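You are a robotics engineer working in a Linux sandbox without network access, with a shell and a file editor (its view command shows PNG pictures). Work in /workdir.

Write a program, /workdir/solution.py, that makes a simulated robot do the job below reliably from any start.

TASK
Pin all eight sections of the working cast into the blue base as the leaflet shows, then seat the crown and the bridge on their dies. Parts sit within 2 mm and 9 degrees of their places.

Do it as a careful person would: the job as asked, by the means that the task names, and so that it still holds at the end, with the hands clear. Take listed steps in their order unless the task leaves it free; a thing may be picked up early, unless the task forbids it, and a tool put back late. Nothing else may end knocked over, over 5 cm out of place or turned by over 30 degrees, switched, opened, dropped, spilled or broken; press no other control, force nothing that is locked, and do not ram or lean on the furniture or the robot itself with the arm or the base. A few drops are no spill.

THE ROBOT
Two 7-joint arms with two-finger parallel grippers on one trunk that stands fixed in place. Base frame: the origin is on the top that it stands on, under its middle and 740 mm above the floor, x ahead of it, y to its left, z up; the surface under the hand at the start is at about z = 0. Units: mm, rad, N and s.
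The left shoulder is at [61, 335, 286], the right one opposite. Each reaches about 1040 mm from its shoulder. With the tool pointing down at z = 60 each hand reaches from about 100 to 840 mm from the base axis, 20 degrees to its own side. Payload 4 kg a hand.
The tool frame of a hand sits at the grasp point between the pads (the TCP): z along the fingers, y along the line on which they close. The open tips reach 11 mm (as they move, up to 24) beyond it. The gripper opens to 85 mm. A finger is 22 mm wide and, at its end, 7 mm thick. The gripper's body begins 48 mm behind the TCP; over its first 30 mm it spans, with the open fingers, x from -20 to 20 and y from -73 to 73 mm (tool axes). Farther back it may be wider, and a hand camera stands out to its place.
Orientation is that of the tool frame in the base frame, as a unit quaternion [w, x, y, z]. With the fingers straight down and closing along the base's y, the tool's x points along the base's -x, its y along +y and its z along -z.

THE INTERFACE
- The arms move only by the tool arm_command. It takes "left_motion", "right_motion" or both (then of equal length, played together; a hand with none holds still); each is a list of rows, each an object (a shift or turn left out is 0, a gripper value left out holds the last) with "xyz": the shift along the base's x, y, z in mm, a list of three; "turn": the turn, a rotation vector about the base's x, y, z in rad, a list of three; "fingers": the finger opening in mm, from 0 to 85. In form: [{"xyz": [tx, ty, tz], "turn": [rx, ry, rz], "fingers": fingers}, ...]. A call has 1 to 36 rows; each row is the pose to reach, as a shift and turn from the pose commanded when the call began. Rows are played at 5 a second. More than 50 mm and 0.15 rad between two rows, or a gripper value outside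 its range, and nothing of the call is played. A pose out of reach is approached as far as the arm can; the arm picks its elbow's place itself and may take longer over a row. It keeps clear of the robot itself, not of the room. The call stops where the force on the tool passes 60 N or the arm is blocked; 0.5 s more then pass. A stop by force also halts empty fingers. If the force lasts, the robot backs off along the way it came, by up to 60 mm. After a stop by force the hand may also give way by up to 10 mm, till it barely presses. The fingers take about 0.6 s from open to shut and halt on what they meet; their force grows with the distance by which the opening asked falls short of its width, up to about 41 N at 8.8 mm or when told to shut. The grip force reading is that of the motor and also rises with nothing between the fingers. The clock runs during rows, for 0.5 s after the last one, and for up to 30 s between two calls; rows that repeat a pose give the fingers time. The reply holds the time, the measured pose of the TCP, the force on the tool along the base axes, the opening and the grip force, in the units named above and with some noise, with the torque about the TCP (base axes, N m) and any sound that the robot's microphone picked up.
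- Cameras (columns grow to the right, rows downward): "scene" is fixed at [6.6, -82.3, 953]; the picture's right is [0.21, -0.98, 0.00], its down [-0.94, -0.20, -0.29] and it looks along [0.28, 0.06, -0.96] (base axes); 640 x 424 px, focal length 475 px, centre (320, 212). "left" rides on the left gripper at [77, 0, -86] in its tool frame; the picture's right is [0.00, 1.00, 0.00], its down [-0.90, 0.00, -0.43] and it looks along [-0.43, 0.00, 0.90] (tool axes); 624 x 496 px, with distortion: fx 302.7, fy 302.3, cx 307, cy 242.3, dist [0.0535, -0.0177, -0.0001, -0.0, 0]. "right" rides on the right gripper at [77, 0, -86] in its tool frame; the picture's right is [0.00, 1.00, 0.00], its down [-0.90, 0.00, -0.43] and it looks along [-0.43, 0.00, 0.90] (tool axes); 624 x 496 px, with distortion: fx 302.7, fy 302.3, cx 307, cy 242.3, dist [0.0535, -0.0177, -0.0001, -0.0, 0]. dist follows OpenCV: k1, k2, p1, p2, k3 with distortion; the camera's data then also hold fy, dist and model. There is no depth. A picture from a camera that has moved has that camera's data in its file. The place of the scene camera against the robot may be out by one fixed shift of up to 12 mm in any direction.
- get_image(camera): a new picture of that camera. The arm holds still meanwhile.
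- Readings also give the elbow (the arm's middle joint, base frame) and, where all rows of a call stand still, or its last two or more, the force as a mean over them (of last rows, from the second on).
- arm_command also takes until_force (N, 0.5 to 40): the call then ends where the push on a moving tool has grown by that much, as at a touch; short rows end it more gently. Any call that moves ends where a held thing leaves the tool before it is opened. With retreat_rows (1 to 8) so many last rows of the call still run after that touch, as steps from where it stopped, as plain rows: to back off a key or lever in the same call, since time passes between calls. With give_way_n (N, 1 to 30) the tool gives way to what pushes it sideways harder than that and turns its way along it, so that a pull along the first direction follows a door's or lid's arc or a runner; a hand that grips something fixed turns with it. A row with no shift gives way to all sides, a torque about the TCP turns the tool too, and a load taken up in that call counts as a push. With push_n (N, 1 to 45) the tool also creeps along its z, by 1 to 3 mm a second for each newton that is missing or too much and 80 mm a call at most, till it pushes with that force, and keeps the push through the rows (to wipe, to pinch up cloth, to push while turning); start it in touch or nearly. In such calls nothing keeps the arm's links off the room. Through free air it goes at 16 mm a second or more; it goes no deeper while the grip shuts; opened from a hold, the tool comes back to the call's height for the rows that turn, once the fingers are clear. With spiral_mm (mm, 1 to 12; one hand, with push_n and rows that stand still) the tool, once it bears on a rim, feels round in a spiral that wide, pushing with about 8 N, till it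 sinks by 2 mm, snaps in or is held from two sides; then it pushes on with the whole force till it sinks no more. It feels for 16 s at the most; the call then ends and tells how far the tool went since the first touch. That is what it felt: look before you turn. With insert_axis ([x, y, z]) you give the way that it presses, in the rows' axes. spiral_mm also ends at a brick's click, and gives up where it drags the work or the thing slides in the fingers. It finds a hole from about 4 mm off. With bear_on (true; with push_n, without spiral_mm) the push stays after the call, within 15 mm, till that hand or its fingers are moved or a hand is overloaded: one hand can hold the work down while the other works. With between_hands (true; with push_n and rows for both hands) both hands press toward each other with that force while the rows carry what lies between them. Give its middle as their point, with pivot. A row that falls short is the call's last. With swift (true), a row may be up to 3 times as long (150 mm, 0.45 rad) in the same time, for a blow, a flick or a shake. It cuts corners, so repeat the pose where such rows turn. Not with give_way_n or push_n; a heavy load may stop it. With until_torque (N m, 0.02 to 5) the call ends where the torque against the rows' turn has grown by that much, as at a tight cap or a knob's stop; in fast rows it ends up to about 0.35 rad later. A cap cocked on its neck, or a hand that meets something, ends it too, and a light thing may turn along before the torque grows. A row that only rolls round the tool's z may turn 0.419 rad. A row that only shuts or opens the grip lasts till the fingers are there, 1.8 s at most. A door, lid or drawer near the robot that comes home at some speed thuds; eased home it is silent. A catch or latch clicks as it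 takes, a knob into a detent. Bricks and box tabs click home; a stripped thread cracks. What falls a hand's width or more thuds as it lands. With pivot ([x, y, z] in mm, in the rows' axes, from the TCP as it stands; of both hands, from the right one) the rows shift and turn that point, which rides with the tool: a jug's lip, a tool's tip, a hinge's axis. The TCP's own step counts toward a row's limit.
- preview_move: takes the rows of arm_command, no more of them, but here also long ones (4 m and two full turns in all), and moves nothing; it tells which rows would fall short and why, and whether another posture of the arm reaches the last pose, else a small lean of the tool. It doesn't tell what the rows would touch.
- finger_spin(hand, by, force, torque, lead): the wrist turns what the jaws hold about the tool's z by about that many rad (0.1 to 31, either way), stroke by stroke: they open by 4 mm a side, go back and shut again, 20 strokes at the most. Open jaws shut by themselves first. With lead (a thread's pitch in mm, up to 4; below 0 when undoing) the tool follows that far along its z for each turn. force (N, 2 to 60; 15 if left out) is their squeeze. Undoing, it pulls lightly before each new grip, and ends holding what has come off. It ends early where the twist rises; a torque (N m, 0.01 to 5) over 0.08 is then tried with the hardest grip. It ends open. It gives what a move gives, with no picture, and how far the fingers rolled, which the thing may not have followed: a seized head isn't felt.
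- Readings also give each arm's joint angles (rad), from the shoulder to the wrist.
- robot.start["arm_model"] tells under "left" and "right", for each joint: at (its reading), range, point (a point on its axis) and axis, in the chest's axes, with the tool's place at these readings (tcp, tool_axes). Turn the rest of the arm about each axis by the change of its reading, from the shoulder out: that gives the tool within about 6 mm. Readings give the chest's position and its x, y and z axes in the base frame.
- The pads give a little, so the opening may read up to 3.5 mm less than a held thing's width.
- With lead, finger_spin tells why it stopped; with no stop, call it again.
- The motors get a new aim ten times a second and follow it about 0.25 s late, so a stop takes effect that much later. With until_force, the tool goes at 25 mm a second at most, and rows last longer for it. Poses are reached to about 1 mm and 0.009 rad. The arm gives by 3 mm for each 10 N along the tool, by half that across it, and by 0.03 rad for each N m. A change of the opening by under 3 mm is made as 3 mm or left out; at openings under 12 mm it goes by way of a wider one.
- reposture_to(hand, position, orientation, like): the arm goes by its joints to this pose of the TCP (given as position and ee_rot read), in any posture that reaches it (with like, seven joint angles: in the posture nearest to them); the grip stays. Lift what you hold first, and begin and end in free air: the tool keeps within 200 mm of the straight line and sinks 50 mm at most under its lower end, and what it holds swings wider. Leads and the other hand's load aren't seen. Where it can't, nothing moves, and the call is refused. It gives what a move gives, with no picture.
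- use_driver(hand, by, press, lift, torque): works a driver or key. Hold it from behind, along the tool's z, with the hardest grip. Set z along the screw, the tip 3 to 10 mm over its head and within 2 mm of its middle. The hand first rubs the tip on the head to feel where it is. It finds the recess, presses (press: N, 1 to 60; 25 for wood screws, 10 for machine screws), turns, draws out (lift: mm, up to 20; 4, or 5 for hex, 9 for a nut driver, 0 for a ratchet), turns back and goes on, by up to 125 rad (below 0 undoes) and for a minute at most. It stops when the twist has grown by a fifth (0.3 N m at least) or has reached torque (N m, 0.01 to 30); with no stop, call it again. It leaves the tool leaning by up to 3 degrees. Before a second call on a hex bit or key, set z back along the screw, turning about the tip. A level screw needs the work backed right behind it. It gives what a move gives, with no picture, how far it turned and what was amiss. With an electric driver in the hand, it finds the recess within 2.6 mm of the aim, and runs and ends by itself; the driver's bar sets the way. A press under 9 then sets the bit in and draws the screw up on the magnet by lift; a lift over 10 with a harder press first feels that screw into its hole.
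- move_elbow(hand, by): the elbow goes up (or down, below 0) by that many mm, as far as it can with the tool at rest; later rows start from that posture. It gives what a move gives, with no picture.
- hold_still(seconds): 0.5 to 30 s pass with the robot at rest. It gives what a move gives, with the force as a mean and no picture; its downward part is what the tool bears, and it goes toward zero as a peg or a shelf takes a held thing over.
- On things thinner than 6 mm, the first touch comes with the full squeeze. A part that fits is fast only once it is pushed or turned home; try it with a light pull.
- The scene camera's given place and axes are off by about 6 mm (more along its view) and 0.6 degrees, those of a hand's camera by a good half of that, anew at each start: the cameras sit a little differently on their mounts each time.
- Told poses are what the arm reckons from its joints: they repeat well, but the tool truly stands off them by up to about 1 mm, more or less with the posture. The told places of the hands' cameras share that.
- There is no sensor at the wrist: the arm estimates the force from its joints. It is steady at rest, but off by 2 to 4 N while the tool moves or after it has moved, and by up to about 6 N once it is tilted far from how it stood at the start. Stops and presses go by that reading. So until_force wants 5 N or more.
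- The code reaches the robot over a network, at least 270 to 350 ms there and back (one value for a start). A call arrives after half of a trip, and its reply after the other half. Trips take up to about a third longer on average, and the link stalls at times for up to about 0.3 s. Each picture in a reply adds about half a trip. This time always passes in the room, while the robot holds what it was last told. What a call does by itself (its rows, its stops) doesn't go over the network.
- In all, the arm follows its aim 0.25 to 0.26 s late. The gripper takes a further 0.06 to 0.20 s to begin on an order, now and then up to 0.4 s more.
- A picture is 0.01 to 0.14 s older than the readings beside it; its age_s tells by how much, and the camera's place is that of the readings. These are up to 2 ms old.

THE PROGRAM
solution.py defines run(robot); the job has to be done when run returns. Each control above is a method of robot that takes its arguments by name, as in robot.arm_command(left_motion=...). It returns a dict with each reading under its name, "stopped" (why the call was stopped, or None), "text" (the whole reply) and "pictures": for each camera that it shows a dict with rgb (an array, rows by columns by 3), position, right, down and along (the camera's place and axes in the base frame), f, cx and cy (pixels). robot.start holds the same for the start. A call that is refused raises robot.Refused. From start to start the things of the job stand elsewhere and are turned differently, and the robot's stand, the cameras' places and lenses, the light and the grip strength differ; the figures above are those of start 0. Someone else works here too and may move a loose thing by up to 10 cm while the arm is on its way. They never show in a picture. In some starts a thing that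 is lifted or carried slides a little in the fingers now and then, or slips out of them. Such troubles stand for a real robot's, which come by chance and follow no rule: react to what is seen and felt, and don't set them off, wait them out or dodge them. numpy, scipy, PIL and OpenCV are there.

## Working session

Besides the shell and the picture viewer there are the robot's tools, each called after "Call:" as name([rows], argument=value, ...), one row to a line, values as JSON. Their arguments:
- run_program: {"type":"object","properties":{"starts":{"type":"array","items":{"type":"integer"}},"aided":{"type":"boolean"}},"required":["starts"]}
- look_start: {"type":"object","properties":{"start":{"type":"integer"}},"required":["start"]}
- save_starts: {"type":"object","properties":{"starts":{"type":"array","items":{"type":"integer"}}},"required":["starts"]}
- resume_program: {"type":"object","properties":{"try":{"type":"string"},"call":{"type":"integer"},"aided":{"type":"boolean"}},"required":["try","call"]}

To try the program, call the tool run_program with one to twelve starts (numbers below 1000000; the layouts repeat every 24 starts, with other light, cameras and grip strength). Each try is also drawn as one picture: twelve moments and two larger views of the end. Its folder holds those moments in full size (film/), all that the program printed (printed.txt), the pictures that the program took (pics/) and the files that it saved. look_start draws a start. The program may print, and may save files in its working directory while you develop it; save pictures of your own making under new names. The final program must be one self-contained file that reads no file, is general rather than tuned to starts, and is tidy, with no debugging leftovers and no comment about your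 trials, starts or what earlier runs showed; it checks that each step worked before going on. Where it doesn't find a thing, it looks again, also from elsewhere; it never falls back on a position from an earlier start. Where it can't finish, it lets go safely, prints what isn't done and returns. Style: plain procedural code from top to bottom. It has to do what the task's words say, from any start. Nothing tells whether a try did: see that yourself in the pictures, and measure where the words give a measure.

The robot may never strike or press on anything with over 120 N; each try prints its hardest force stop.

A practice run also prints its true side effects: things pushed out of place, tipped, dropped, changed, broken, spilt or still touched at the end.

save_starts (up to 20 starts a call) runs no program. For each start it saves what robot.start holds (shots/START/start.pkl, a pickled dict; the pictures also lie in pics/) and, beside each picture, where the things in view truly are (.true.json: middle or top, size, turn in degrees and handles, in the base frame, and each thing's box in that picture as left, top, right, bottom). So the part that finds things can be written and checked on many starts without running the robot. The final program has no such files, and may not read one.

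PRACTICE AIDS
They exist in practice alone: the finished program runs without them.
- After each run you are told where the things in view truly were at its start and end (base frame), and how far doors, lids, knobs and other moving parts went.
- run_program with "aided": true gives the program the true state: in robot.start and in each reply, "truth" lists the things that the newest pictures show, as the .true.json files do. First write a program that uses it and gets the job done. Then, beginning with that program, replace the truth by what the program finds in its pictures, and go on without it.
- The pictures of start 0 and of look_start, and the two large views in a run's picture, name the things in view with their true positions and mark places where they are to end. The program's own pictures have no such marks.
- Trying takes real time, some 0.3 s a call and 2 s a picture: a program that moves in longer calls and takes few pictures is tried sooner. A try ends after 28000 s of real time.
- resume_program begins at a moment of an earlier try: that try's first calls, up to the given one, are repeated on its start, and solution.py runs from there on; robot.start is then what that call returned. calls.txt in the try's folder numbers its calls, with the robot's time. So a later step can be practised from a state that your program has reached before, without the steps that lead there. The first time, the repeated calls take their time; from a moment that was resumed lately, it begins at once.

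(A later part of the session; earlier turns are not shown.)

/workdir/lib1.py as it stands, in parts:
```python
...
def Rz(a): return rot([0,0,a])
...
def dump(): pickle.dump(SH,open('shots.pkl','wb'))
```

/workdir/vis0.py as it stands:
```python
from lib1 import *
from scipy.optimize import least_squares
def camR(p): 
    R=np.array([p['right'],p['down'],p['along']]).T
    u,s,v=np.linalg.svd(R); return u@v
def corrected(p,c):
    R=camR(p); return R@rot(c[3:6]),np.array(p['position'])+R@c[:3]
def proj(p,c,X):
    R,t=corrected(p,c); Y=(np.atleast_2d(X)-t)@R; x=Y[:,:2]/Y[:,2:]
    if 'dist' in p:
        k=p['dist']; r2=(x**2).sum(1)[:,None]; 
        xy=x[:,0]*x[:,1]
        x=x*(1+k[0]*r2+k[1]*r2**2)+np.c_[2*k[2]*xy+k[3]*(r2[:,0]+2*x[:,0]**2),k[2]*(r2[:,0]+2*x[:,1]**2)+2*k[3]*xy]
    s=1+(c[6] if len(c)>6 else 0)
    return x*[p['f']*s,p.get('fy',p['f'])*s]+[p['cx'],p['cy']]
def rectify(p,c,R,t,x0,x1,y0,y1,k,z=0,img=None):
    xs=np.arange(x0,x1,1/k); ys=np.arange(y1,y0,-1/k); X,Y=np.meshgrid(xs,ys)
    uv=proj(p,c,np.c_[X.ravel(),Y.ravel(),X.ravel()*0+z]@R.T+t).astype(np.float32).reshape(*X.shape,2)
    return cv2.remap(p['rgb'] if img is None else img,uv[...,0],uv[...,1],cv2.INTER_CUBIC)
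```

View /workdir/v/a.png

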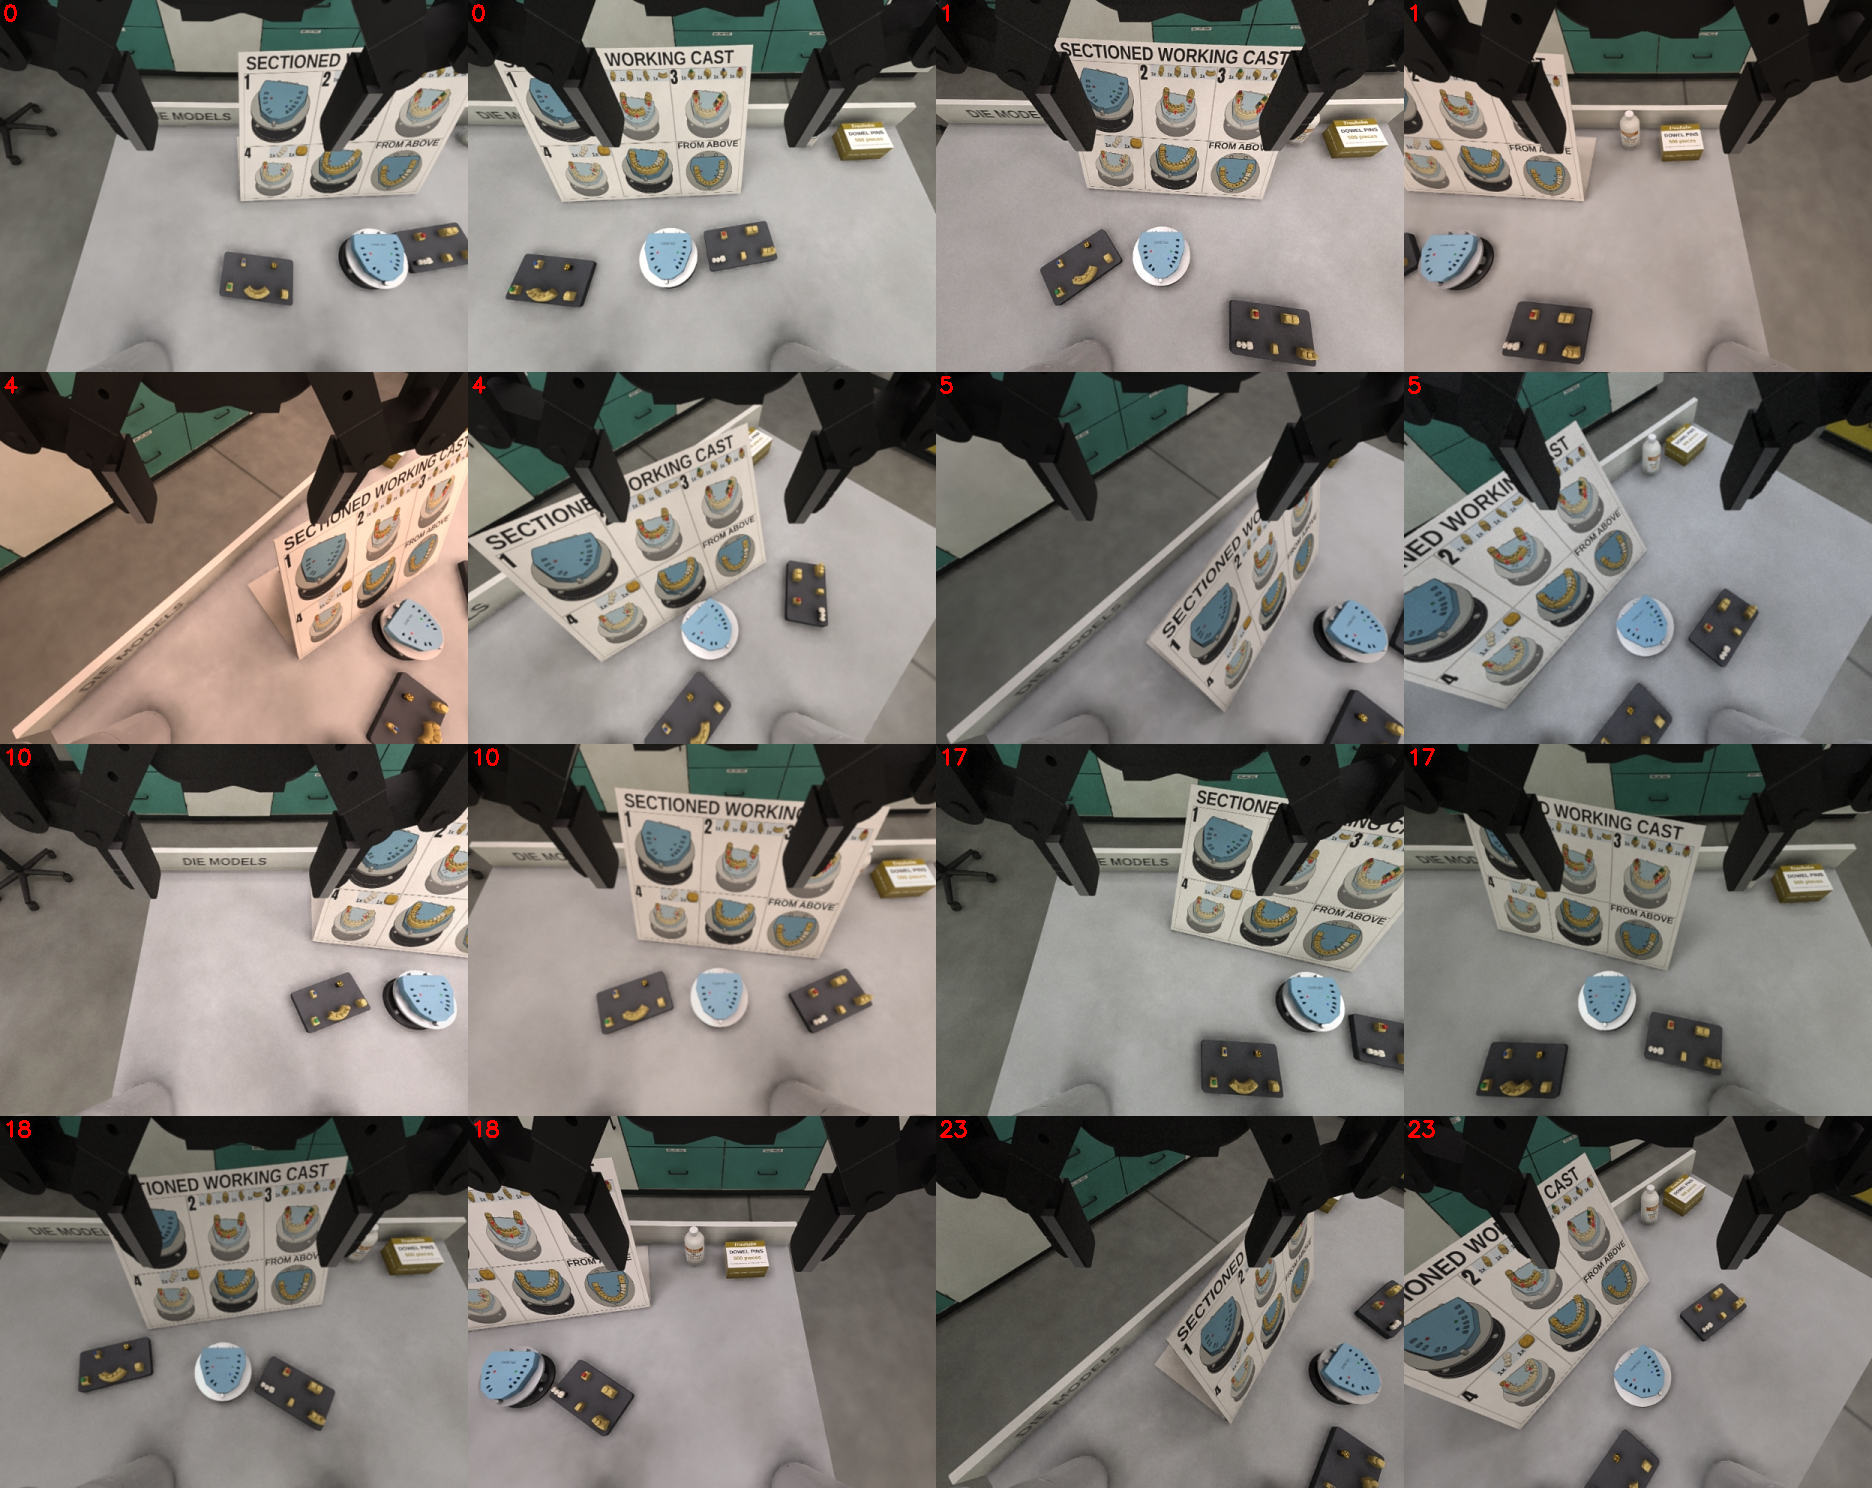

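```bash
cd /workdir && cat ba3.py | head -70; python - <<'EOF'
import pickle
D=pickle.load(open('/workdir/survey.pkl','rb'))
for t in D[0]['truth']: print(t)
print({k:v for k,v in D[0]['pics']['left'].items() if k!='rgb'})
EOF
```

```text
from vis0 import *
from scipy.ndimage import map_coordinates
S=pickle.load(open('runs/006_start0/shots.pkl','rb'))
V=[(h,r['pictures'][h]) for tag,h,r,m in S if tag=='base']
D=pickle.load(open('dots0.pkl','rb'))
C={'left':np.array([1.2,0.1,2.4,-.0015,-.0035,0]),'right':np.array([-.1,-1.8,1.8,-.001,-.004,0])}
H=np.array([[-31.6,9.7],[-30.6,-2.3],[-28,-12.2],[-19.8,-27.1],[-13.4,-32.8],[19.7,-27.1],[24.6,-20],[28.1,-12.2],[30.6,-2.3],[31.7,9.7],[32.4,21.7]])*38/39
M=np.r_[[[-19,0,0],[19,0,0],[14.3,-13.8,0]],np.c_[H,np.full(11,-.8)]]
def world(x,M): return M@Rz(x[3]).T+x[:3]
b0=np.array([253.6,-100,62,-np.pi/2-0.006])
OBS=[]
for (h,p),d in zip(V,D):
    uv=proj(p,C[h],world(b0,M)); uv+=(d-uv[:3]).mean(0); g=p['rgb'][...,1:].mean(2)
    s=p['f']/np.linalg.norm(p['position']-b0[:3])
    for it in range(3):
      for k in range(3,14):
        x,y=np.round(uv[k]).astype(int); r=int(7*s); w=g[y-r:y+r+1,x-r:x+r+1]; yy,xx=np.mgrid[y-r:y+r+1,x-r:x+r+1]
        bg=np.percentile(w,70); a=np.clip((0.7-w/bg)/0.35,0,1)
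        l=cv2.connectedComponents((a>0).astype(np.uint8))[1]; a=a*(l==l[r,r])
        uv[k]=[(a*xx).sum()/a.sum(),(a*yy).sum()/a.sum()]
    uv[:3]=d; OBS.append(uv)
n=len(V)
def unpack(x):
    Mx=x[:42].reshape(14,3); return Mx,{'left':x[42:48],'right':x[48:54]},x[54:58],x[58:].reshape(n,6)
def res(x):
    Mx,c,b,e=unpack(x)
    r=[(proj(p,c[h]+e[i],world(b,Mx))-OBS[i]).ravel()/0.1 for i,(h,p) in enumerate(V)]
    return np.concatenate(r+[(e/[.3,.3,.3,.001,.001,.001]).ravel(),Mx[:3,2]*100,[(Mx[0,0]+Mx[1,0])*100,Mx[0,1]*100,Mx[1,1]*100],(Mx[3:,2]-Mx[3:,2].mean())*100])
o=least_squares(res,np.r_[M.ravel(),C['left'],C['right'],b0,np.zeros(6*n)],loss='soft_l1',x_scale='jac')
Mx,c,b,e=unpack(o.x); print(Mx,c,b); print(np.sqrt(np.mean(o.fun[:28*n]**2))*0.1); print(e.std(0))
cov=np.linalg.inv(o.jac.T@o.jac); print(np.sqrt(np.diag(cov))[[0,42,43,44,45,46,47,54,55,56]])
A=np.mean([rectify(p,c[h]+e[i],Rz(b[3]),b[:3],-55,55,-62,42,10,-0.6) for i,(h,p) in enumerate(V) if np.linalg.norm(p['position']-b[:3])<190],0)
B=np.mean([rectify(p,c[h]+e[i],Rz(b[3]),b[:3],-55,55,-62,42,10,-0.3) for i,(h,p) in enumerate(V) if np.linalg.norm(p['position']-b[:3])<190 and p['along'][2]<-0.95],0)
pickle.dump((Mx,c,b,e,A,B),open('base_fit.pkl','wb'))
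g=B[...,1:].mean(2)
for k in range(3,14):
    x,y=int((Mx[k,0]+55)*10),int((42-Mx[k,1])*10); w=g[y-60:y+61,x-60:x+61]; m=(w<0.52*np.percentile(w,70)).astype(np.uint8); l=cv2.connectedComponents(m)[1]; m=l==l[60,60]
    P=np.argwhere(m)[:,::-1]*[.1,-.1]; P-=P.mean(0); ev,v=np.linalg.eigh(P.T@P); u=v[:,1]*np.sign(v[:,1]@Mx[k,:2]); q=P@np.array([u,[-u[1],u[0]]]).T
    wd=[np.ptp(q[np.abs(q[:,0]-s)<.15,1]) for s in(-2,0,2)]
    print(k-3,Mx[k,:2],np.degrees(np.arctan2(u[1],u[0])).round(1),q[:,0].min().round(2),q[:,0].max().round(2),np.round(wd,2))
cv2.imwrite('v/a.png',cv2.resize(B[260:840,100:500].astype(np.uint8),None,fx=1.4,fy=1.4)[:,:,::-1])
{'name': 'green-tipped die', 'centre': [195.0, 184.0, 23.0], 'size': [12.0, 15.0, 32.0], 'yaw': -97.0, 'tilt': 0, 'foot_top_z': [7.0, 39.0]}
{'name': 'incisor section', 'centre': [186.0, 132.0, 26.0], 'size': [49.0, 22.0, 37.0], 'yaw': -97.0, 'tilt': 0, 'foot_top_z': [7.0, 44.0]}
{'name': 'single molar section', 'centre': [183.0, 80.0, 24.0], 'size': [11.0, 15.0, 34.0], 'yaw': -97.0, 'tilt': 0, 'foot_top_z': [7.0, 41.0]}
{'name': 'blue-tipped die', 'centre': [240.0, 156.0, 23.0], 'size': [9.0, 15.0, 32.0], 'yaw': -97.0, 'tilt': 0, 'foot_top_z': [7.0, 39.0]}
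{'name': 'metal crown', 'centre': [233.0, 97.0, 32.0], 'size': [11.0, 11.0, 8.0], 'yaw': -97.0, 'tilt': 0, 'foot_top_z': [28.0, 36.0]}
{'name': 'zirconia bridge', 'centre': [246.0, -199.0, 32.0], 'size': [28.0, 13.0, 9.0], 'yaw': -80.0, 'tilt': 0, 'foot_top_z': [28.0, 37.0]}
{'name': 'toothless section', 'centre': [254.0, -249.0, 20.0], 'size': [8.0, 15.0, 26.0], 'yaw': -80.0, 'tilt': 0, 'foot_top_z': [7.0, 33.0]}
{'name': 'three-tooth section', 'centre': [263.0, -300.0, 26.0], 'size': [28.0, 16.0, 37.0], 'yaw': -80.0, 'tilt': 0, 'foot_top_z': [7.0, 44.0]}
{'name': 'red-tipped die', 'centre': [296.0, -211.0, 23.0], 'size': [12.0, 15.0, 32.0], 'yaw': -80.0, 'tilt': 0, 'foot_top_z': [7.0, 39.0]}
{'name': 'two-molar section', 'centre': [306.0, -270.0, 24.0], 'size': [23.0, 15.0, 34.0], 'yaw': -80.0, 'tilt': 0, 'foot_top_z': [7.0, 41.0]}
{'name': 'die holder', 'centre': [213.0, 129.0, 17.0], 'size': [142.0, 84.0, 33.0], 'yaw': -97.0, 'tilt': 0, 'foot_top_z': [0.0, 33.0]}
{'name': 'die holder', 'centre': [278.0, -245.0, 17.0], 'size': [142.0, 84.0, 33.0], 'yaw': -80.0, 'tilt': 0, 'foot_top_z': [0.0, 33.0]}
{'name': 'leaflet', 'centre': [489.0, -43.0, 133.0], 'size': [420.0, 193.0, 265.0], 'yaw': -87.0, 'tilt': 0, 'foot_top_z': [0.0, 265.0]}
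{'position': array([173.6, 170.1, 506.2]), 'right': array([-0.0021,  1.    , -0.0021]), 'down': array([0.9034, 0.0028, 0.4289]), 'along': array([ 0.4289, -0.0011, -0.9034]), 'f': 302.7, 'cx': 307.0, 'cy': 242.3, 'fy': 302.3, 'dist': array([ 0.0535, -0.0177, -0.0001, -0.    ,  0.    ]), 'model': 'radial', 'age_s': 0.041}
```

```bash
cd /workdir && cat > t1.py <<'EOF'
from vis0 import *
D=pickle.load(open('survey.pkl','rb'))
ims=[]
for i,h in((0,'right'),(12,'right'),(18,'left'),(4,'right')):
    t=[t for t in D[i]['truth'] if t['name']=='leaflet'][0]
    a=np.radians(26.5)
    R=Rz(np.radians(t['yaw']))@np.array([[1,0,0],[0,np.sin(a),-np.cos(a)],[0,np.cos(a),np.sin(a)]])
    o=np.array(t['centre'])*[1,1,0]+Rz(np.radians(t['yaw']))@[0,-96,0]
    im=rectify(D[i]['pics'][h],np.zeros(6),R,o,-240,240,-30,330,1.8).copy()
    for x in range(-200,201,50): cv2.line(im,(int((x+240)*1.8),0),(int((x+240)*1.8),648),(255,0,0),1)
    for y in range(0,301,50): cv2.line(im,(0,int((330-y)*1.8)),(864,int((330-y)*1.8)),(255,0,0),1)
    ims.append(im)
cv2.imwrite('v/a.png',np.vstack([np.hstack(ims[:2]),np.hstack(ims[2:])])[:,:,::-1])
EOF
python t1.py
```

```text
(no output)
```

View /workdir/v/a.png

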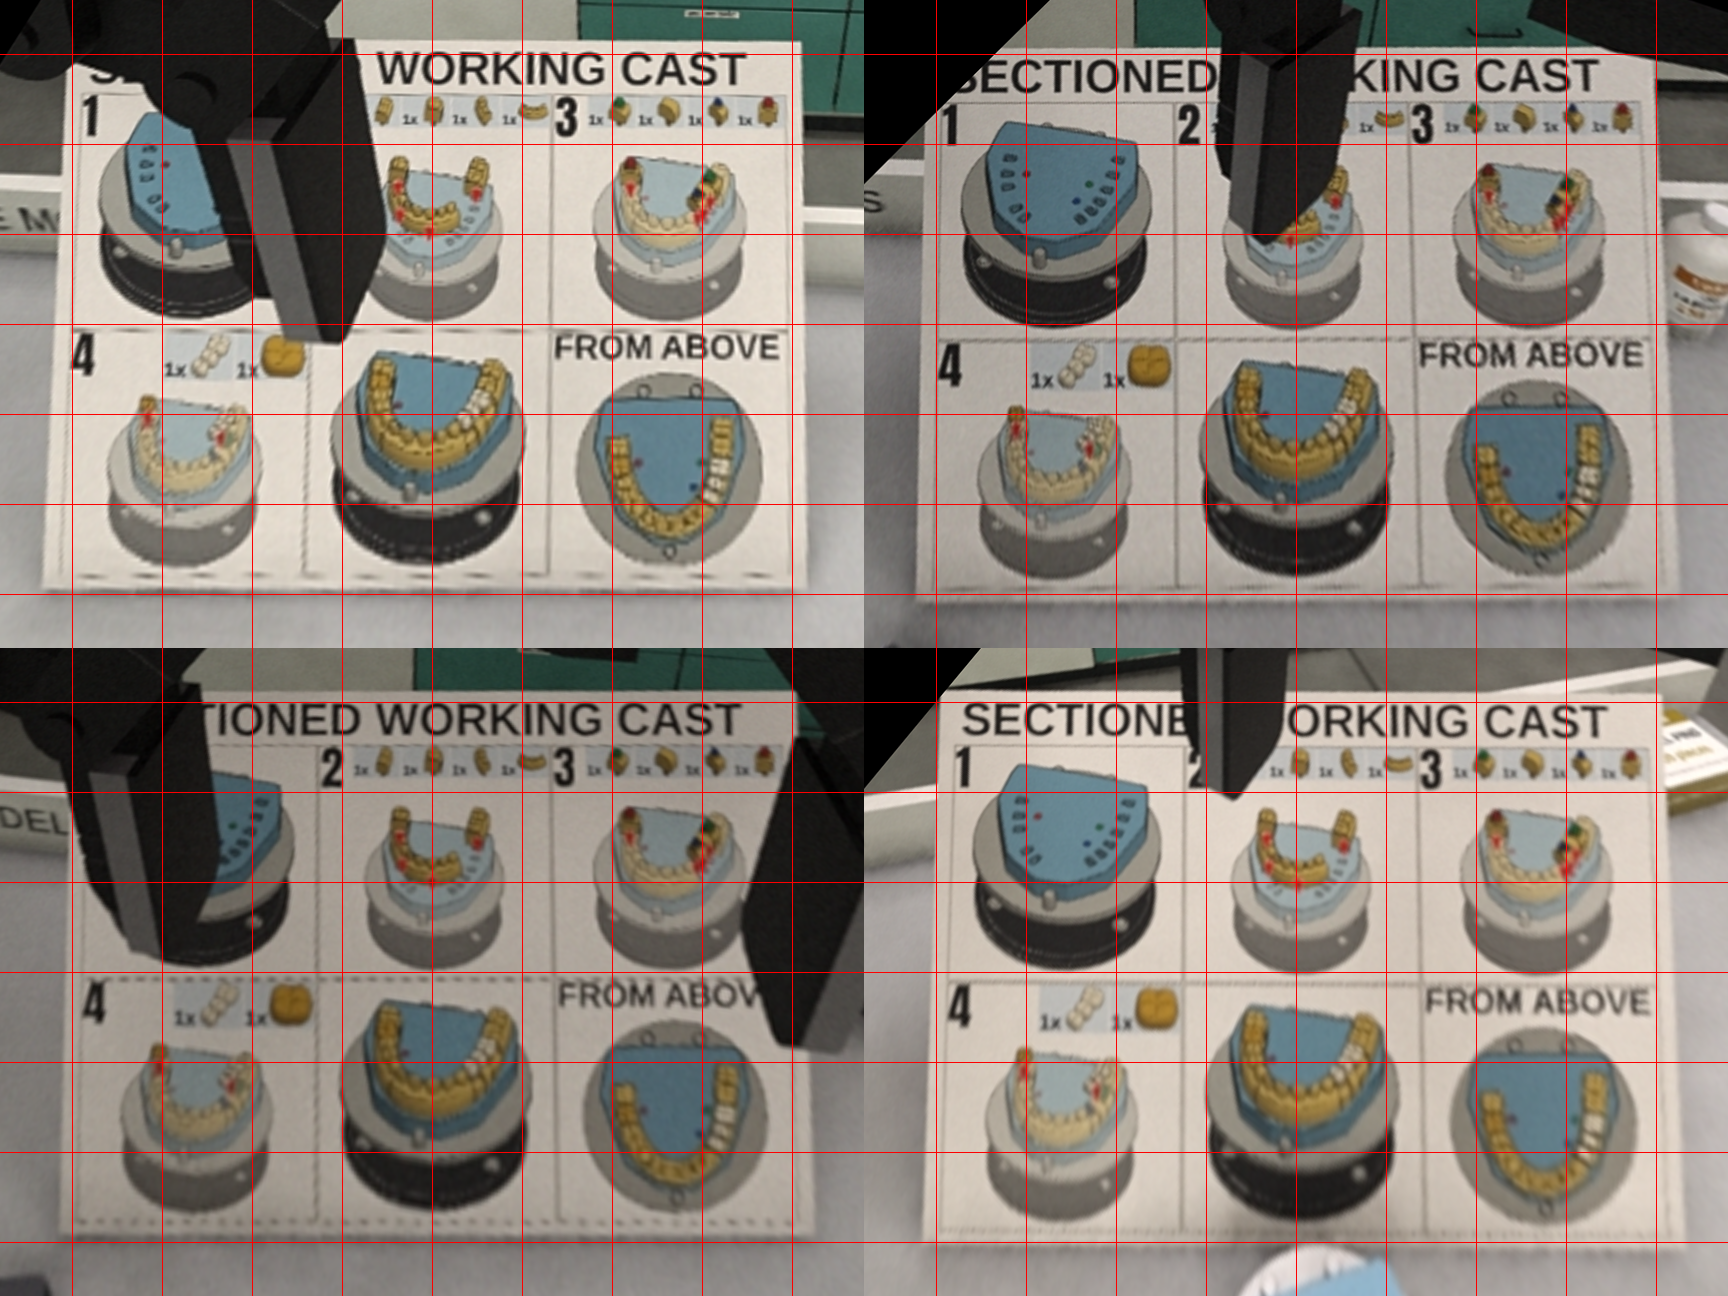

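```bash
mkdir -p /workdir/src && cd /workdir && cat > src/a_geometry.py <<'EOF'
"""Pins the eight sections of a working cast into its base, then seats bridge and crown.

Lengths are in mm and angles in rad. A pose is a 4 x 4 matrix; without a word
on its frame it is given in the robot's base frame.
"""
from types import SimpleNamespace

import cv2
import numpy as np
from scipy.optimize import least_squares
from scipy.spatial.transform import Rotation

state = SimpleNamespace()


# ---------------------------------------------------------------- poses

def shift(x=0.0, y=0.0, z=0.0):
    pose = np.eye(4)
    pose[:3, 3] = x, y, z
    return pose


def turn(x=0.0, y=0.0, z=0.0):
    """The pose that turns by the rotation vector (x, y, z)."""
    pose = np.eye(4)
    pose[:3, :3] = cv2.Rodrigues(np.array([x, y, z], float))[0]
    return pose


def nudge(six):
    return shift(*six[:3]) @ turn(*six[3:])


def level(x, y, z, yaw):
    return shift(x, y, z) @ turn(z=yaw)


def inverse(pose):
    return np.linalg.inv(pose)


def moved(pose, points):
    return np.asarray(points, float) @ pose[:3, :3].T + pose[:3, 3]


def rotation_vector(pose):
    return Rotation.from_matrix(pose[:3, :3]).as_rotvec()


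def yaw_of(pose):
    return np.arctan2(pose[1, 0], pose[0, 0])


def wrapped(angle):
    return (angle + np.pi) % (2 * np.pi) - np.pi


def distance(one, other):
    return np.linalg.norm(one[:3, 3] - other[:3, 3])

EOF
cat > t2.py <<'EOF'
exec(open('src/a_geometry.py').read())
import pickle,time
np.set_printoptions(precision=2,suppress=True,linewidth=170)
def make_view(p):
    axes=np.array([p['right'],p['down'],p['along']]).T
    pose=shift(*p['position']); pose[:3,:3]=Rotation.from_matrix(axes).as_matrix()
    return SimpleNamespace(rgb=p['rgb'].astype(np.float32),camera=pose,focal=np.array([p['f'],p.get('fy',p['f'])]),centre=np.array([p['cx'],p['cy']]),dist=p.get('dist',[0]*5))
def project(view,points):
    seen=moved(inverse(view.camera),points); flat=seen[...,:2]/np.maximum(seen[...,2:],1)
    r2=np.minimum((flat**2).sum(-1,keepdims=True),3)
    return flat*(1+view.dist[0]*r2+view.dist[1]*r2**2)*view.focal+view.centre
def sample(image,pixels,outside=0):
    pixels=pixels.astype(np.float32)
    return cv2.remap(image,pixels[...,0],pixels[...,1],cv2.INTER_LINEAR,borderValue=outside)
def shades(rgb):
    logs=np.log(cv2.GaussianBlur(rgb,(0,0),0.7)+12); light=logs.mean(2)
    bright=light>np.percentile(light,55)
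    warm=logs[...,0]-logs[...,2]; warm-=np.median(warm[bright]); light-=np.median(light[bright])
    return {'blue':np.clip((-warm-0.1)/0.2,0,1)*(light>-0.7),'yellow':np.clip((warm-0.2)/0.3,0,1),'dark':np.clip((-light-0.45)/0.3,0,1)}
CELL=3
def search(views,marks):
    xs,ys=np.arange(-260,860,CELL),np.arange(-900,900,CELL)
    grid=np.stack(np.meshgrid(xs,ys,[0],indexing='ij'),-1)[:,:,0]
    maps={}
    for shade,z in {(m[0],m[4]) for m in marks}:
        total=count=0
        for v in views:
            px=project(v,grid+[0,0,z]); ok=sample(v.free,px); total=total+ok*sample(v.shade[shade],px); count=count+ok
        maps[shade,z]=cv2.GaussianBlur((total/np.maximum(count,1)),(0,0),1.2)
    pad=70; best=(-9,None)
    for yaw in np.radians(np.arange(-180,180,3)):
        score=0
        for shade,w,x,y,z in marks:
            i,j=pad+np.round(moved(turn(z=yaw),[x,y,0])[:2]/CELL).astype(int)
            score=score+w*maps[shade,z][i:i+len(xs)-2*pad,j:j+len(ys)-2*pad]
        i,j=np.unravel_index(score.argmax(),score.shape)
        if score[i,j]>best[0]: best=(score[i,j],(xs[i+pad],ys[j+pad],np.degrees(yaw)))
    return best[0]/sum(max(m[1],0) for m in marks),best[1]
OUT=np.array([(40,37),(45,9),(30.5,-31),(9.5,-46),(-9.5,-46),(-30.5,-31),(-45,9),(-40,37)])
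rim=np.vstack([OUT,(OUT+np.roll(OUT,1,0))/2])
BASE=[('blue',1,*(p*.9),62) for p in rim]+[('blue',-1,*(p*1.14),62) for p in rim]+[('blue',2,x,y,62) for x,y in((0,0),(0,-25),(15,20),(-15,20))]+[('yellow',-3,x,y,62) for x,y in((0,-32),(30,0),(-30,0))]+[('dark',-2,50*np.cos(a),50*np.sin(a),50) for a in np.arange(8)*np.pi/4]
PLATE=[('dark',1,x,y,18) for x,y in((-65,36),(65,36),(0,36),(-65,5),(65,5),(0,0),(-30,0),(30,0))]+[('dark',-1,x,y,9) for x,y in((84,25),(84,-25),(-84,25),(-84,-25),(50,55),(-50,55),(50,-55),(-50,-55))]
HL=PLATE+[('yellow',1,x,y,30) for x,y in((-52,-24),(-15,-26),(15,-26),(52,-24),(-30,24),(0,-30))]+[('yellow',-1,x,y,30) for x,y in((39,24),)]
HR=PLATE+[('yellow',1,x,y,30) for x,y in((0,-24),(45,-24),(59,-24),(-30,24),(23,24),(37,24))]+[('yellow',-1,x,y,30) for x,y in((-15,-26),(15,-26))]
def slope(x,s): return x,-96+s*np.sin(.49),round(s*np.cos(.49))
LEAF=[('blue',1,*slope(x,s)) for x,s in((-150,235),(-112,235),(-130,215),(-10,108),(10,108),(121,85),(141,85))]+[('yellow',1,*slope(x,s)) for x,s in((-28,108),(28,108),(0,70),(102,70),(160,85),(131,40))]+[('blue',-1,*slope(x,s)) for x,s in((-70,235),(66,85),(-66,108),(-190,235))]+[('dark',-1,*slope(x,s)) for x,s in((66,85),(-66,108),(66,40),(-66,40))]
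if __name__=='__main__':
  D=pickle.load(open('survey.pkl','rb')); OUTP={}
  for i in range(24):
    t=time.time(); V=[make_view(D[i]['pics'][h]) for h in('left','right')]
    for v in V:
        v.shade={k:m.astype(np.float32) for k,m in shades(v.rgb).items()}; r,c=np.mgrid[:496,:624]; v.free=((r<288)|((abs(c-307)<60)&(r<420))).astype(np.float32)
    T={t['name']:t for t in D[i]['truth']}; s=f'{i} '; OUTP[i]={}
    for n,m in(('base',BASE),('hl',HL),('hr',HR),('leaf',LEAF)):
        sc,p=search(V,m); p=np.array(p)
        if n=='base': s+=f'base {sc:.2f} {p.round()} '; OUTP[i][n]=p; continue
        if n=='leaf': tr=np.r_[T['leaflet']['centre'][:2],T['leaflet']['yaw']]
        else:
            t_=T['single molar section' if n=='hl' else 'three-tooth section']; tr=np.r_[(np.array(t_['centre'])-moved(turn(z=np.radians(t_['yaw'])),[52,-24,0]))[:2],t_['yaw']]
        OUTP[i][n]=tr
        s+=f'{n} {sc:.2f} {(p-tr).round()} '
    print(s,round(time.time()-t,1))
  pickle.dump(OUTP,open('layouts.pkl','wb'))
EOF
python t2.py
```

```text
0 base 0.82 [253. -99. -84.] hl 0.82 [-2.  0.  1.] hr 0.77 [-1.  2. -1.] leaf 0.68 [ 4. -5. -3.]  1.9
1 base 0.78 [253. 192. -96.] hl 0.91 [  0. -10.   0.] hr 0.93 [-2. -6. -0.] leaf 0.64 [ 10. -16.  -5.]  1.8
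2 base 0.80 [ 250. -198.  -96.] hl 0.77 [-3.  1.  1.] hr 0.89 [-2.  9.  1.] leaf 0.60 [ 1. -3. -1.]  1.8
3 base 0.73 [ 199. -150.  -96.] hl 0.81 [-5. -3. -1.] hr 0.91 [ 2. -1. -1.] leaf 0.70 [  4. -12.  -2.]  1.8
4 base 0.63 [ 250. -174.  -30.] hl 0.61 [ 238. -253.   32.] hr 0.88 [-4. -2.  1.] leaf 0.63 [11.  0. -2.]  1.8
5 base 0.82 [ 253. -174.  -45.] hl 0.66 [ 191. -195.    3.] hr 0.93 [5. 0. 1.] leaf 0.73 [ 5. -2. -1.]  1.8
6 base 0.74 [253. -99. -96.] hl 0.73 [-1. -3.  2.] hr 0.79 [-0. -2. -1.] leaf 0.63 [  8. -10.  -3.]  1.8
7 base 0.82 [ 253. -174.  -45.] hl 0.79 [ 2.  2. -1.] hr 0.77 [0. 4. 1.] leaf 0.76 [ 6. -1.  0.]  1.8
8 base 0.79 [ 253. -198.  -96.] hl 0.78 [ 0. -4.  1.] hr 0.90 [ 3.  4. -0.] leaf 0.82 [ 9. -9. -3.]  1.8
9 base 0.66 [ 250. -198.    6.] hl 0.70 [-1. -3. -0.] hr 0.92 [ 2. -3.  0.] leaf 0.72 [  5. -15.  -3.]  1.9
10 base 0.74 [ 259. -192.  -96.] hl 0.69 [ 2.  3. -1.] hr 0.85 [ 4.  4. -1.] leaf 0.89 [15. -9. -5.]  1.9
11 base 0.81 [ 244. -174.  -45.] hl 0.67 [ 143. -309.    3.] hr 0.93 [-6.  2.  2.] leaf 0.68 [-9. -1.  2.]  1.8
12 base 0.78 [ 247. -171.  -45.] hl 0.77 [-5. -2.  3.] hr 0.91 [-3.  0.  0.] leaf 0.81 [ 5.  0. -2.]  1.9
13 base 0.73 [ 250. -198.  -84.] hl 0.70 [-4.  2.  3.] hr 0.88 [-3. -0. -1.] leaf 0.88 [  5. -11.  -3.]  1.8
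14 base 0.81 [ 205. -147.  -96.] hl 0.82 [-0. -2.  2.] hr 0.87 [-2.  9.  0.] leaf 0.71 [ 5. -5. -4.]  1.8
15 base 0.74 [ 253. -201.   24.] hl 0.71 [-1. -4.  1.] hr 0.90 [-1. -1. -0.] leaf 0.71 [  6. -12.  -3.]  1.8
16 base 0.79 [ 247. -171.  -45.] hl 0.75 [-4.  1. -1.] hr 0.80 [-8.  1.  1.] leaf 0.78 [ 6. -2. -3.]  1.8
17 base 0.77 [253. -99. -84.] hl 0.82 [ 0. -4. -1.] hr 0.87 [-0. -0.  2.] leaf 0.67 [  4. -10.  -3.]  1.8
18 base 0.77 [253. 198. -84.] hl 0.91 [-1. -6. -2.] hr 0.83 [-1. -2.  0.] leaf 0.66 [ 7. -7. -3.]  1.9
19 base 0.69 [ 250. -102.  -84.] hl 0.72 [-6.  1.  0.] hr 0.72 [-2.  1.  0.] leaf 0.79 [-4. -6.  0.]  1.8
20 base 0.75 [256. 201. -84.] hl 0.87 [-3. -8.  1.] hr 0.94 [1. 3. 1.] leaf 0.62 [ 9. -3. -2.]  1.9
21 base 0.76 [ 250. -201.  -96.] hl 0.86 [-6.  1.  1.] hr 0.90 [-8.  5.  1.] leaf 0.67 [ 4. -7. -3.]  1.8
22 base 0.80 [250. 198. -84.] hl 0.89 [-9. -1.  1.] hr 0.90 [-3.  0.  0.] leaf 0.74 [ 7. -9. -4.]  1.9
23 base 0.79 [ 247. -168.  -45.] hl 0.61 [ 320. -199.  163.] hr 0.82 [-10.  11.   2.] leaf 0.80 [ 4.  5. -2.]  1.7
```

```bash
cd /workdir && cat > t3.py <<'EOF'
from t2 import *
def shades(rgb):
    logs=np.log(cv2.GaussianBlur(rgb,(0,0),0.7)+12); light=logs.mean(2)
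    bright=light>np.percentile(light,55)
    warm=logs[...,0]-logs[...,2]; warm-=np.median(warm[bright]); light-=np.median(light[bright])
    return {'blue':np.clip((-warm-0.08)/0.2,0,1)*(light>-0.9),'yellow':np.clip((warm-0.2)/0.4,0,1),'dark':np.clip((-light-0.35)/0.4,0,1),
      'spot':np.clip(cv2.morphologyEx(light,cv2.MORPH_BLACKHAT,np.ones((7,7)))/0.4,0,1)}
def match(views,marks,centre,radius,cell,yaws,taken=None):
    pad=int(max(np.hypot(*m[2].T).max() for m in marks)/cell)+2
    steps=np.arange(-int(radius/cell)-pad,int(radius/cell)+pad+1)*cell
    grid=np.stack(np.meshgrid(centre[0]+steps,centre[1]+steps,[0],indexing='ij'),-1)[:,:,0]
    maps=[]
    for shade,z,_,_ in marks:
        px=[project(v,grid+[0,0,z]) for v in views]; free=[sample(v.free,p) for v,p in zip(views,px)]
        m=sum(f*(sample(v.shade[shade],p)-0.5) for v,p,f in zip(views,px,free))/np.maximum(sum(free),1)
        maps.append(cv2.GaussianBlur(m,(0,0),0.8))
    grid=grid[pad:-pad,pad:-pad]; best=(-9,None)
    barred=0 if taken is None else 9*(np.linalg.norm(grid[...,:2]-taken[:2],axis=2)<70)
    for yaw in yaws:
        score=-barred
        for m,(_,_,pts,w) in zip(maps,marks):
            k=np.zeros((2*pad+1,)*2,np.float32); ij=pad+np.round(pts@turn(z=yaw)[:2,:2].T/cell).astype(int)
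            np.add.at(k,tuple(ij.T),w); score=score+cv2.matchTemplate(m,k,cv2.TM_CCORR)
        at=np.unravel_index(score.argmax(),score.shape)
        if score[at]>best[0]: best=(score[at],np.r_[grid[at][:2],yaw])
    return best[0]/sum(np.abs(m[3]).sum() for m in marks)*2,best[1]
def search(views,marks,taken=None,sp=15):
    _,p=match(views,marks,(250,0),600,5,np.radians(np.arange(0,360,6)),taken)
    return match(views,marks,p,15,1.5,p[2]+np.radians(np.arange(-sp,sp+.1,1.5)))
def lattice(hx,hy,step=2): return np.mgrid[-hx:hx+.1:step,-hy:hy+.1:step].reshape(2,-1).T
def contrast(shade,z,pts,inside,weight=1):
    return (shade,z,pts,weight*np.where(inside,1/inside.sum(),-1/(~inside).sum()))
def near(pts,centres,r): return (np.abs(pts[:,None]-np.array(centres)[:,:2])<=r).all(2).any(1)
HOLE=np.array([[-31.19,9.68,-176.5],[-30.1,-2.04,-169.8],[-27.61,-11.78,-161.2],[-19.38,-26.52,-140],[-13.17,-32.19,-124.4],[19.38,-26.52,-40],[24.27,-19.4,-27.7],[27.61,-11.78,-18.8],[30.1,-2.04,-10.2],[31.19,9.68,-3.5],[31.83,21.42,-3.1]])
g=lattice(56,56); g=g[np.hypot(*g.T)<57]; depth=np.array([cv2.pointPolygonTest(OUT.astype(np.float32),tuple(p),True) for p in g])
BASE=[contrast('blue',57,g,depth>0),contrast('spot',62,g[depth>3],near(g[depth>3],HOLE,2),0.7)]
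g=lattice(85,55); top=(np.abs(g)<[71,42]).all(1)
def holder(boxes):
    on=np.any([(np.abs(g-b[:2])<=np.array(b[2:4])/2+1).all(1) for b in boxes],0); yel=np.any([(np.abs(g-b[:2])<=np.array(b[2:4])/2).all(1) for b in boxes if b[4]],0)
    return [contrast('dark',10,g[~on],top[~on]),contrast('yellow',28,g[top],yel[top])]
HL=holder([(-52,-24,12,15,1),(0,-29,30,15,1),(-18,-23,12,14,1),(18,-23,12,14,1),(52,-24,11,15,1),(-30,24,9,15,1),(30,24,8,8,1)])
HR=holder([(-52,-24,28,12,0),(0,-24,8,15,1),(52,-24,28,15,1),(-30,24,12,15,1),(30,24,23,15,1)])
LEAF=[]
def row(shade,s,spans,w=1):
    x=np.arange(-200,201,3.); inside=np.any([(x>=a)&(x<=b) for a,b in spans],0)
    return contrast(shade,s*np.cos(.49),np.c_[x,x*0-97+s*np.sin(.49)],inside,w)
LEAF=[row('blue',240,[(-172,-90)]),row('blue',205,[(-162,-100)]),row('blue',115,[(-20,24)]),row('blue',98,[(-20,18),(92,170)]),row('blue',68,[(110,152)]),row('yellow',72,[(-22,24),(98,110),(153,166)]),row('yellow',40,[(115,146)]),row('dark',25,[(-28,28)])]
if __name__=='__main__':
  D=pickle.load(open('survey.pkl','rb')); L=pickle.load(open('layouts.pkl','rb'))
  for i in range(24):
    t=time.time(); V=[make_view(D[i]['pics'][h]) for h in('left','right')]
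    for v in V:
        v.shade={k:m.astype(np.float32) for k,m in shades(v.rgb).items()}; r,c=np.mgrid[:496,:624]; v.free=((r<288)|((abs(c-307)<60)&(r<420))).astype(np.float32)
    s=f'{i} '
    for n,m in(('base',BASE),('hl',HL),('hr',HR),('leaf',LEAF)):
        sc,p=search(V,m,sp=180 if n=='base' else 9); p[2]=np.degrees(wrapped(p[2]))
        if n=='base': s+=f'base {sc:.2f} {p.round()} '; L[i][n]=p; continue
        s+=f'{n} {sc:.2f} {(p-L[i][n]).round()} '
        if n!='leaf': s+='(%.2f) '%match(V,HR if n=='hl' else HL,p,8,2,np.radians(p[2]+np.array([0,180])))[0]
    print(s,round(time.time()-t,1))
  pickle.dump(L,open('layouts.pkl','wb'))
EOF
python t3.py
```

```text
0 base 0.72 [254. -98. -88.] hl 0.73 [-2.  1.  1.] (0.54) hr 0.71 [-1.  3.  0.] (0.47) leaf 0.68 [ 0. -0.  0.]  2.0
1 base 0.72 [254. 194. -92.] hl 0.72 [ 0. -8.  2.] (0.51) hr 0.76 [ 0. -5.  0.] (0.47) leaf 0.60 [  5. -10.  -2.]  1.9
2 base 0.64 [ 252. -198.  -88.] hl 0.72 [ 1.  0. -0.] (0.53) hr 0.77 [-1.  6.  1.] (0.49) leaf 0.66 [ 0.  0. -1.]  2.0
3 base 0.56 [ 196. -154.  -88.] hl 0.67 [-5. -2.  0.] (0.51) hr 0.76 [ 2. -2. -1.] (0.47) leaf 0.68 [-1. -4.  1.]  1.9
4 base 0.53 [ 250. -176.  -45.] hl 0.47 [ 237. -252.   29.] (0.73) hr 0.74 [-3. -1. -2.] (0.47) leaf 0.64 [ 6.  8. -0.]  1.9
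5 base 0.63 [ 254. -176.  -47.] hl 0.48 [ 190. -195.    1.] (0.74) hr 0.76 [ 5. -1. -1.] (0.47) leaf 0.67 [ 6. -2. -1.]  1.9
6 base 0.60 [ 255. -100.  -92.] hl 0.68 [-1.  1.  0.] (0.53) hr 0.68 [ 1. -3. -1.] (0.44) leaf 0.64 [ 6. -6. -2.]  1.9
7 base 0.66 [ 253. -174.  -45.] hl 0.64 [2. 1. 0.] (0.46) hr 0.70 [ 1.  3. -0.] (0.45) leaf 0.71 [ 7.  2. -2.]  1.8
8 base 0.67 [ 255. -202.  -92.] hl 0.71 [ 2. -1. -1.] (0.52) hr 0.79 [3. 1. 0.] (0.49) leaf 0.73 [ 9. -4. -1.]  1.8
9 base 0.54 [ 256. -206.  -88.] hl 0.59 [-1. -2.  2.] (0.47) hr 0.76 [ 4. -6. -1.] (0.48) leaf 0.66 [  4. -10.  -2.]  1.9
10 base 0.66 [ 260. -195.  -88.] hl 0.66 [4. 5. 1.] (0.48) hr 0.71 [6. 3. 1.] (0.46) leaf 0.71 [13. -4. -2.]  1.8
11 base 0.57 [ 245. -172.  -47.] hl 0.57 [-6.  1. -2.] (0.37) hr 0.74 [-6.  3. -1.] (0.47) leaf 0.61 [-2. -2. -1.]  1.8
12 base 0.67 [ 248. -174.  -47.] hl 0.70 [-2.  0.  0.] (0.52) hr 0.72 [-4.  1. -2.] (0.44) leaf 0.74 [ 6.  2. -2.]  1.8
13 base 0.62 [ 252. -200.  -92.] hl 0.66 [-2.  1.  0.] (0.49) hr 0.73 [-3. -1. -1.] (0.46) leaf 0.72 [ 3. -7. -1.]  1.8
14 base 0.68 [ 205. -148.  -92.] hl 0.73 [ 1. -2.  0.] (0.54) hr 0.78 [-0.  6.  0.] (0.49) leaf 0.68 [ 5. -2. -3.]  1.8
15 base 0.65 [ 254. -204.  -88.] hl 0.68 [-1. -4. -1.] (0.51) hr 0.76 [ 0. -2.  0.] (0.48) leaf 0.65 [  5. -10.  -3.]  1.8
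16 base 0.65 [ 246. -174.  -45.] hl 0.66 [-3.  1. -1.] (0.47) hr 0.68 [-6.  1. -1.] (0.41) leaf 0.74 [ 2.  1. -2.]  1.8
17 base 0.70 [ 255. -102.  -92.] hl 0.72 [ 1. -3. -1.] (0.55) hr 0.74 [ 1. -3. -1.] (0.48) leaf 0.70 [ 4. -6. -1.]  1.8
18 base 0.63 [254. 198. -92.] hl 0.74 [-0. -4.  1.] (0.54) hr 0.72 [-1. -1.  1.] (0.46) leaf 0.65 [ 5. -4. -2.]  1.8
19 base 0.55 [ 246. -103.  -92.] hl 0.55 [-4.  0. -2.] (0.44) hr 0.59 [ 2. -0.  2.] (0.41) leaf 0.63 [ 4. -4. -1.]  1.8
20 base 0.57 [255. 198. -92.] hl 0.73 [-0. -4. -1.] (0.50) hr 0.78 [ 2.  3. -0.] (0.50) leaf 0.62 [ 9. -2. -2.]  1.8
21 base 0.58 [ 248. -198.  -92.] hl 0.69 [-5.  0.  1.] (0.52) hr 0.78 [-7.  4. -0.] (0.48) leaf 0.62 [ 4. -5. -2.]  1.8
22 base 0.59 [248. 200. -92.] hl 0.72 [-7.  1.  1.] (0.53) hr 0.70 [-3. -2.  0.] (0.46) leaf 0.59 [ 6. -7. -4.]  1.8
23 base 0.62 [ 247. -170.  -47.] hl 0.46 [ 321. -200.  -19.] (0.65) hr 0.66 [-7.  9. -1.] (0.45) leaf 0.72 [ 4.  6. -2.]  1.8
```

```bash
cd /workdir && cat > t4.py <<'EOF'
from t2 import *
D=pickle.load(open('survey.pkl','rb'))
ims=[]
for i in (2,5,1,4,13,0):
    v=make_view(D[i]['pics']['scene']); im=cv2.resize(D[i]['pics']['scene']['rgb'],None,fx=1,fy=1)
    def line(a,b,c): 
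        P=project(v,np.linspace(a,b,30)); cv2.polylines(im,[P.round().astype(np.int32)],False,c,1)
    line((0,0,0),(0,0,115),(255,0,0)); line((-50,0,115),(70,0,115),(0,255,0)); line((-45,0,115),(-45,0,950),(255,255,0))
    line((60,330,0),(60,330,286),(255,0,0)); line((60,-330,0),(60,-330,286),(255,0,0))
    ims.append(im[:424,:640] if im.shape[:2]==(424,640) else cv2.resize(im,(640,424)))
cv2.imwrite('v/a.png',np.vstack([np.hstack(ims[:3]),np.hstack(ims[3:])])[:,:,::-1])
EOF
python t4.py
```

```text
(no output)
```

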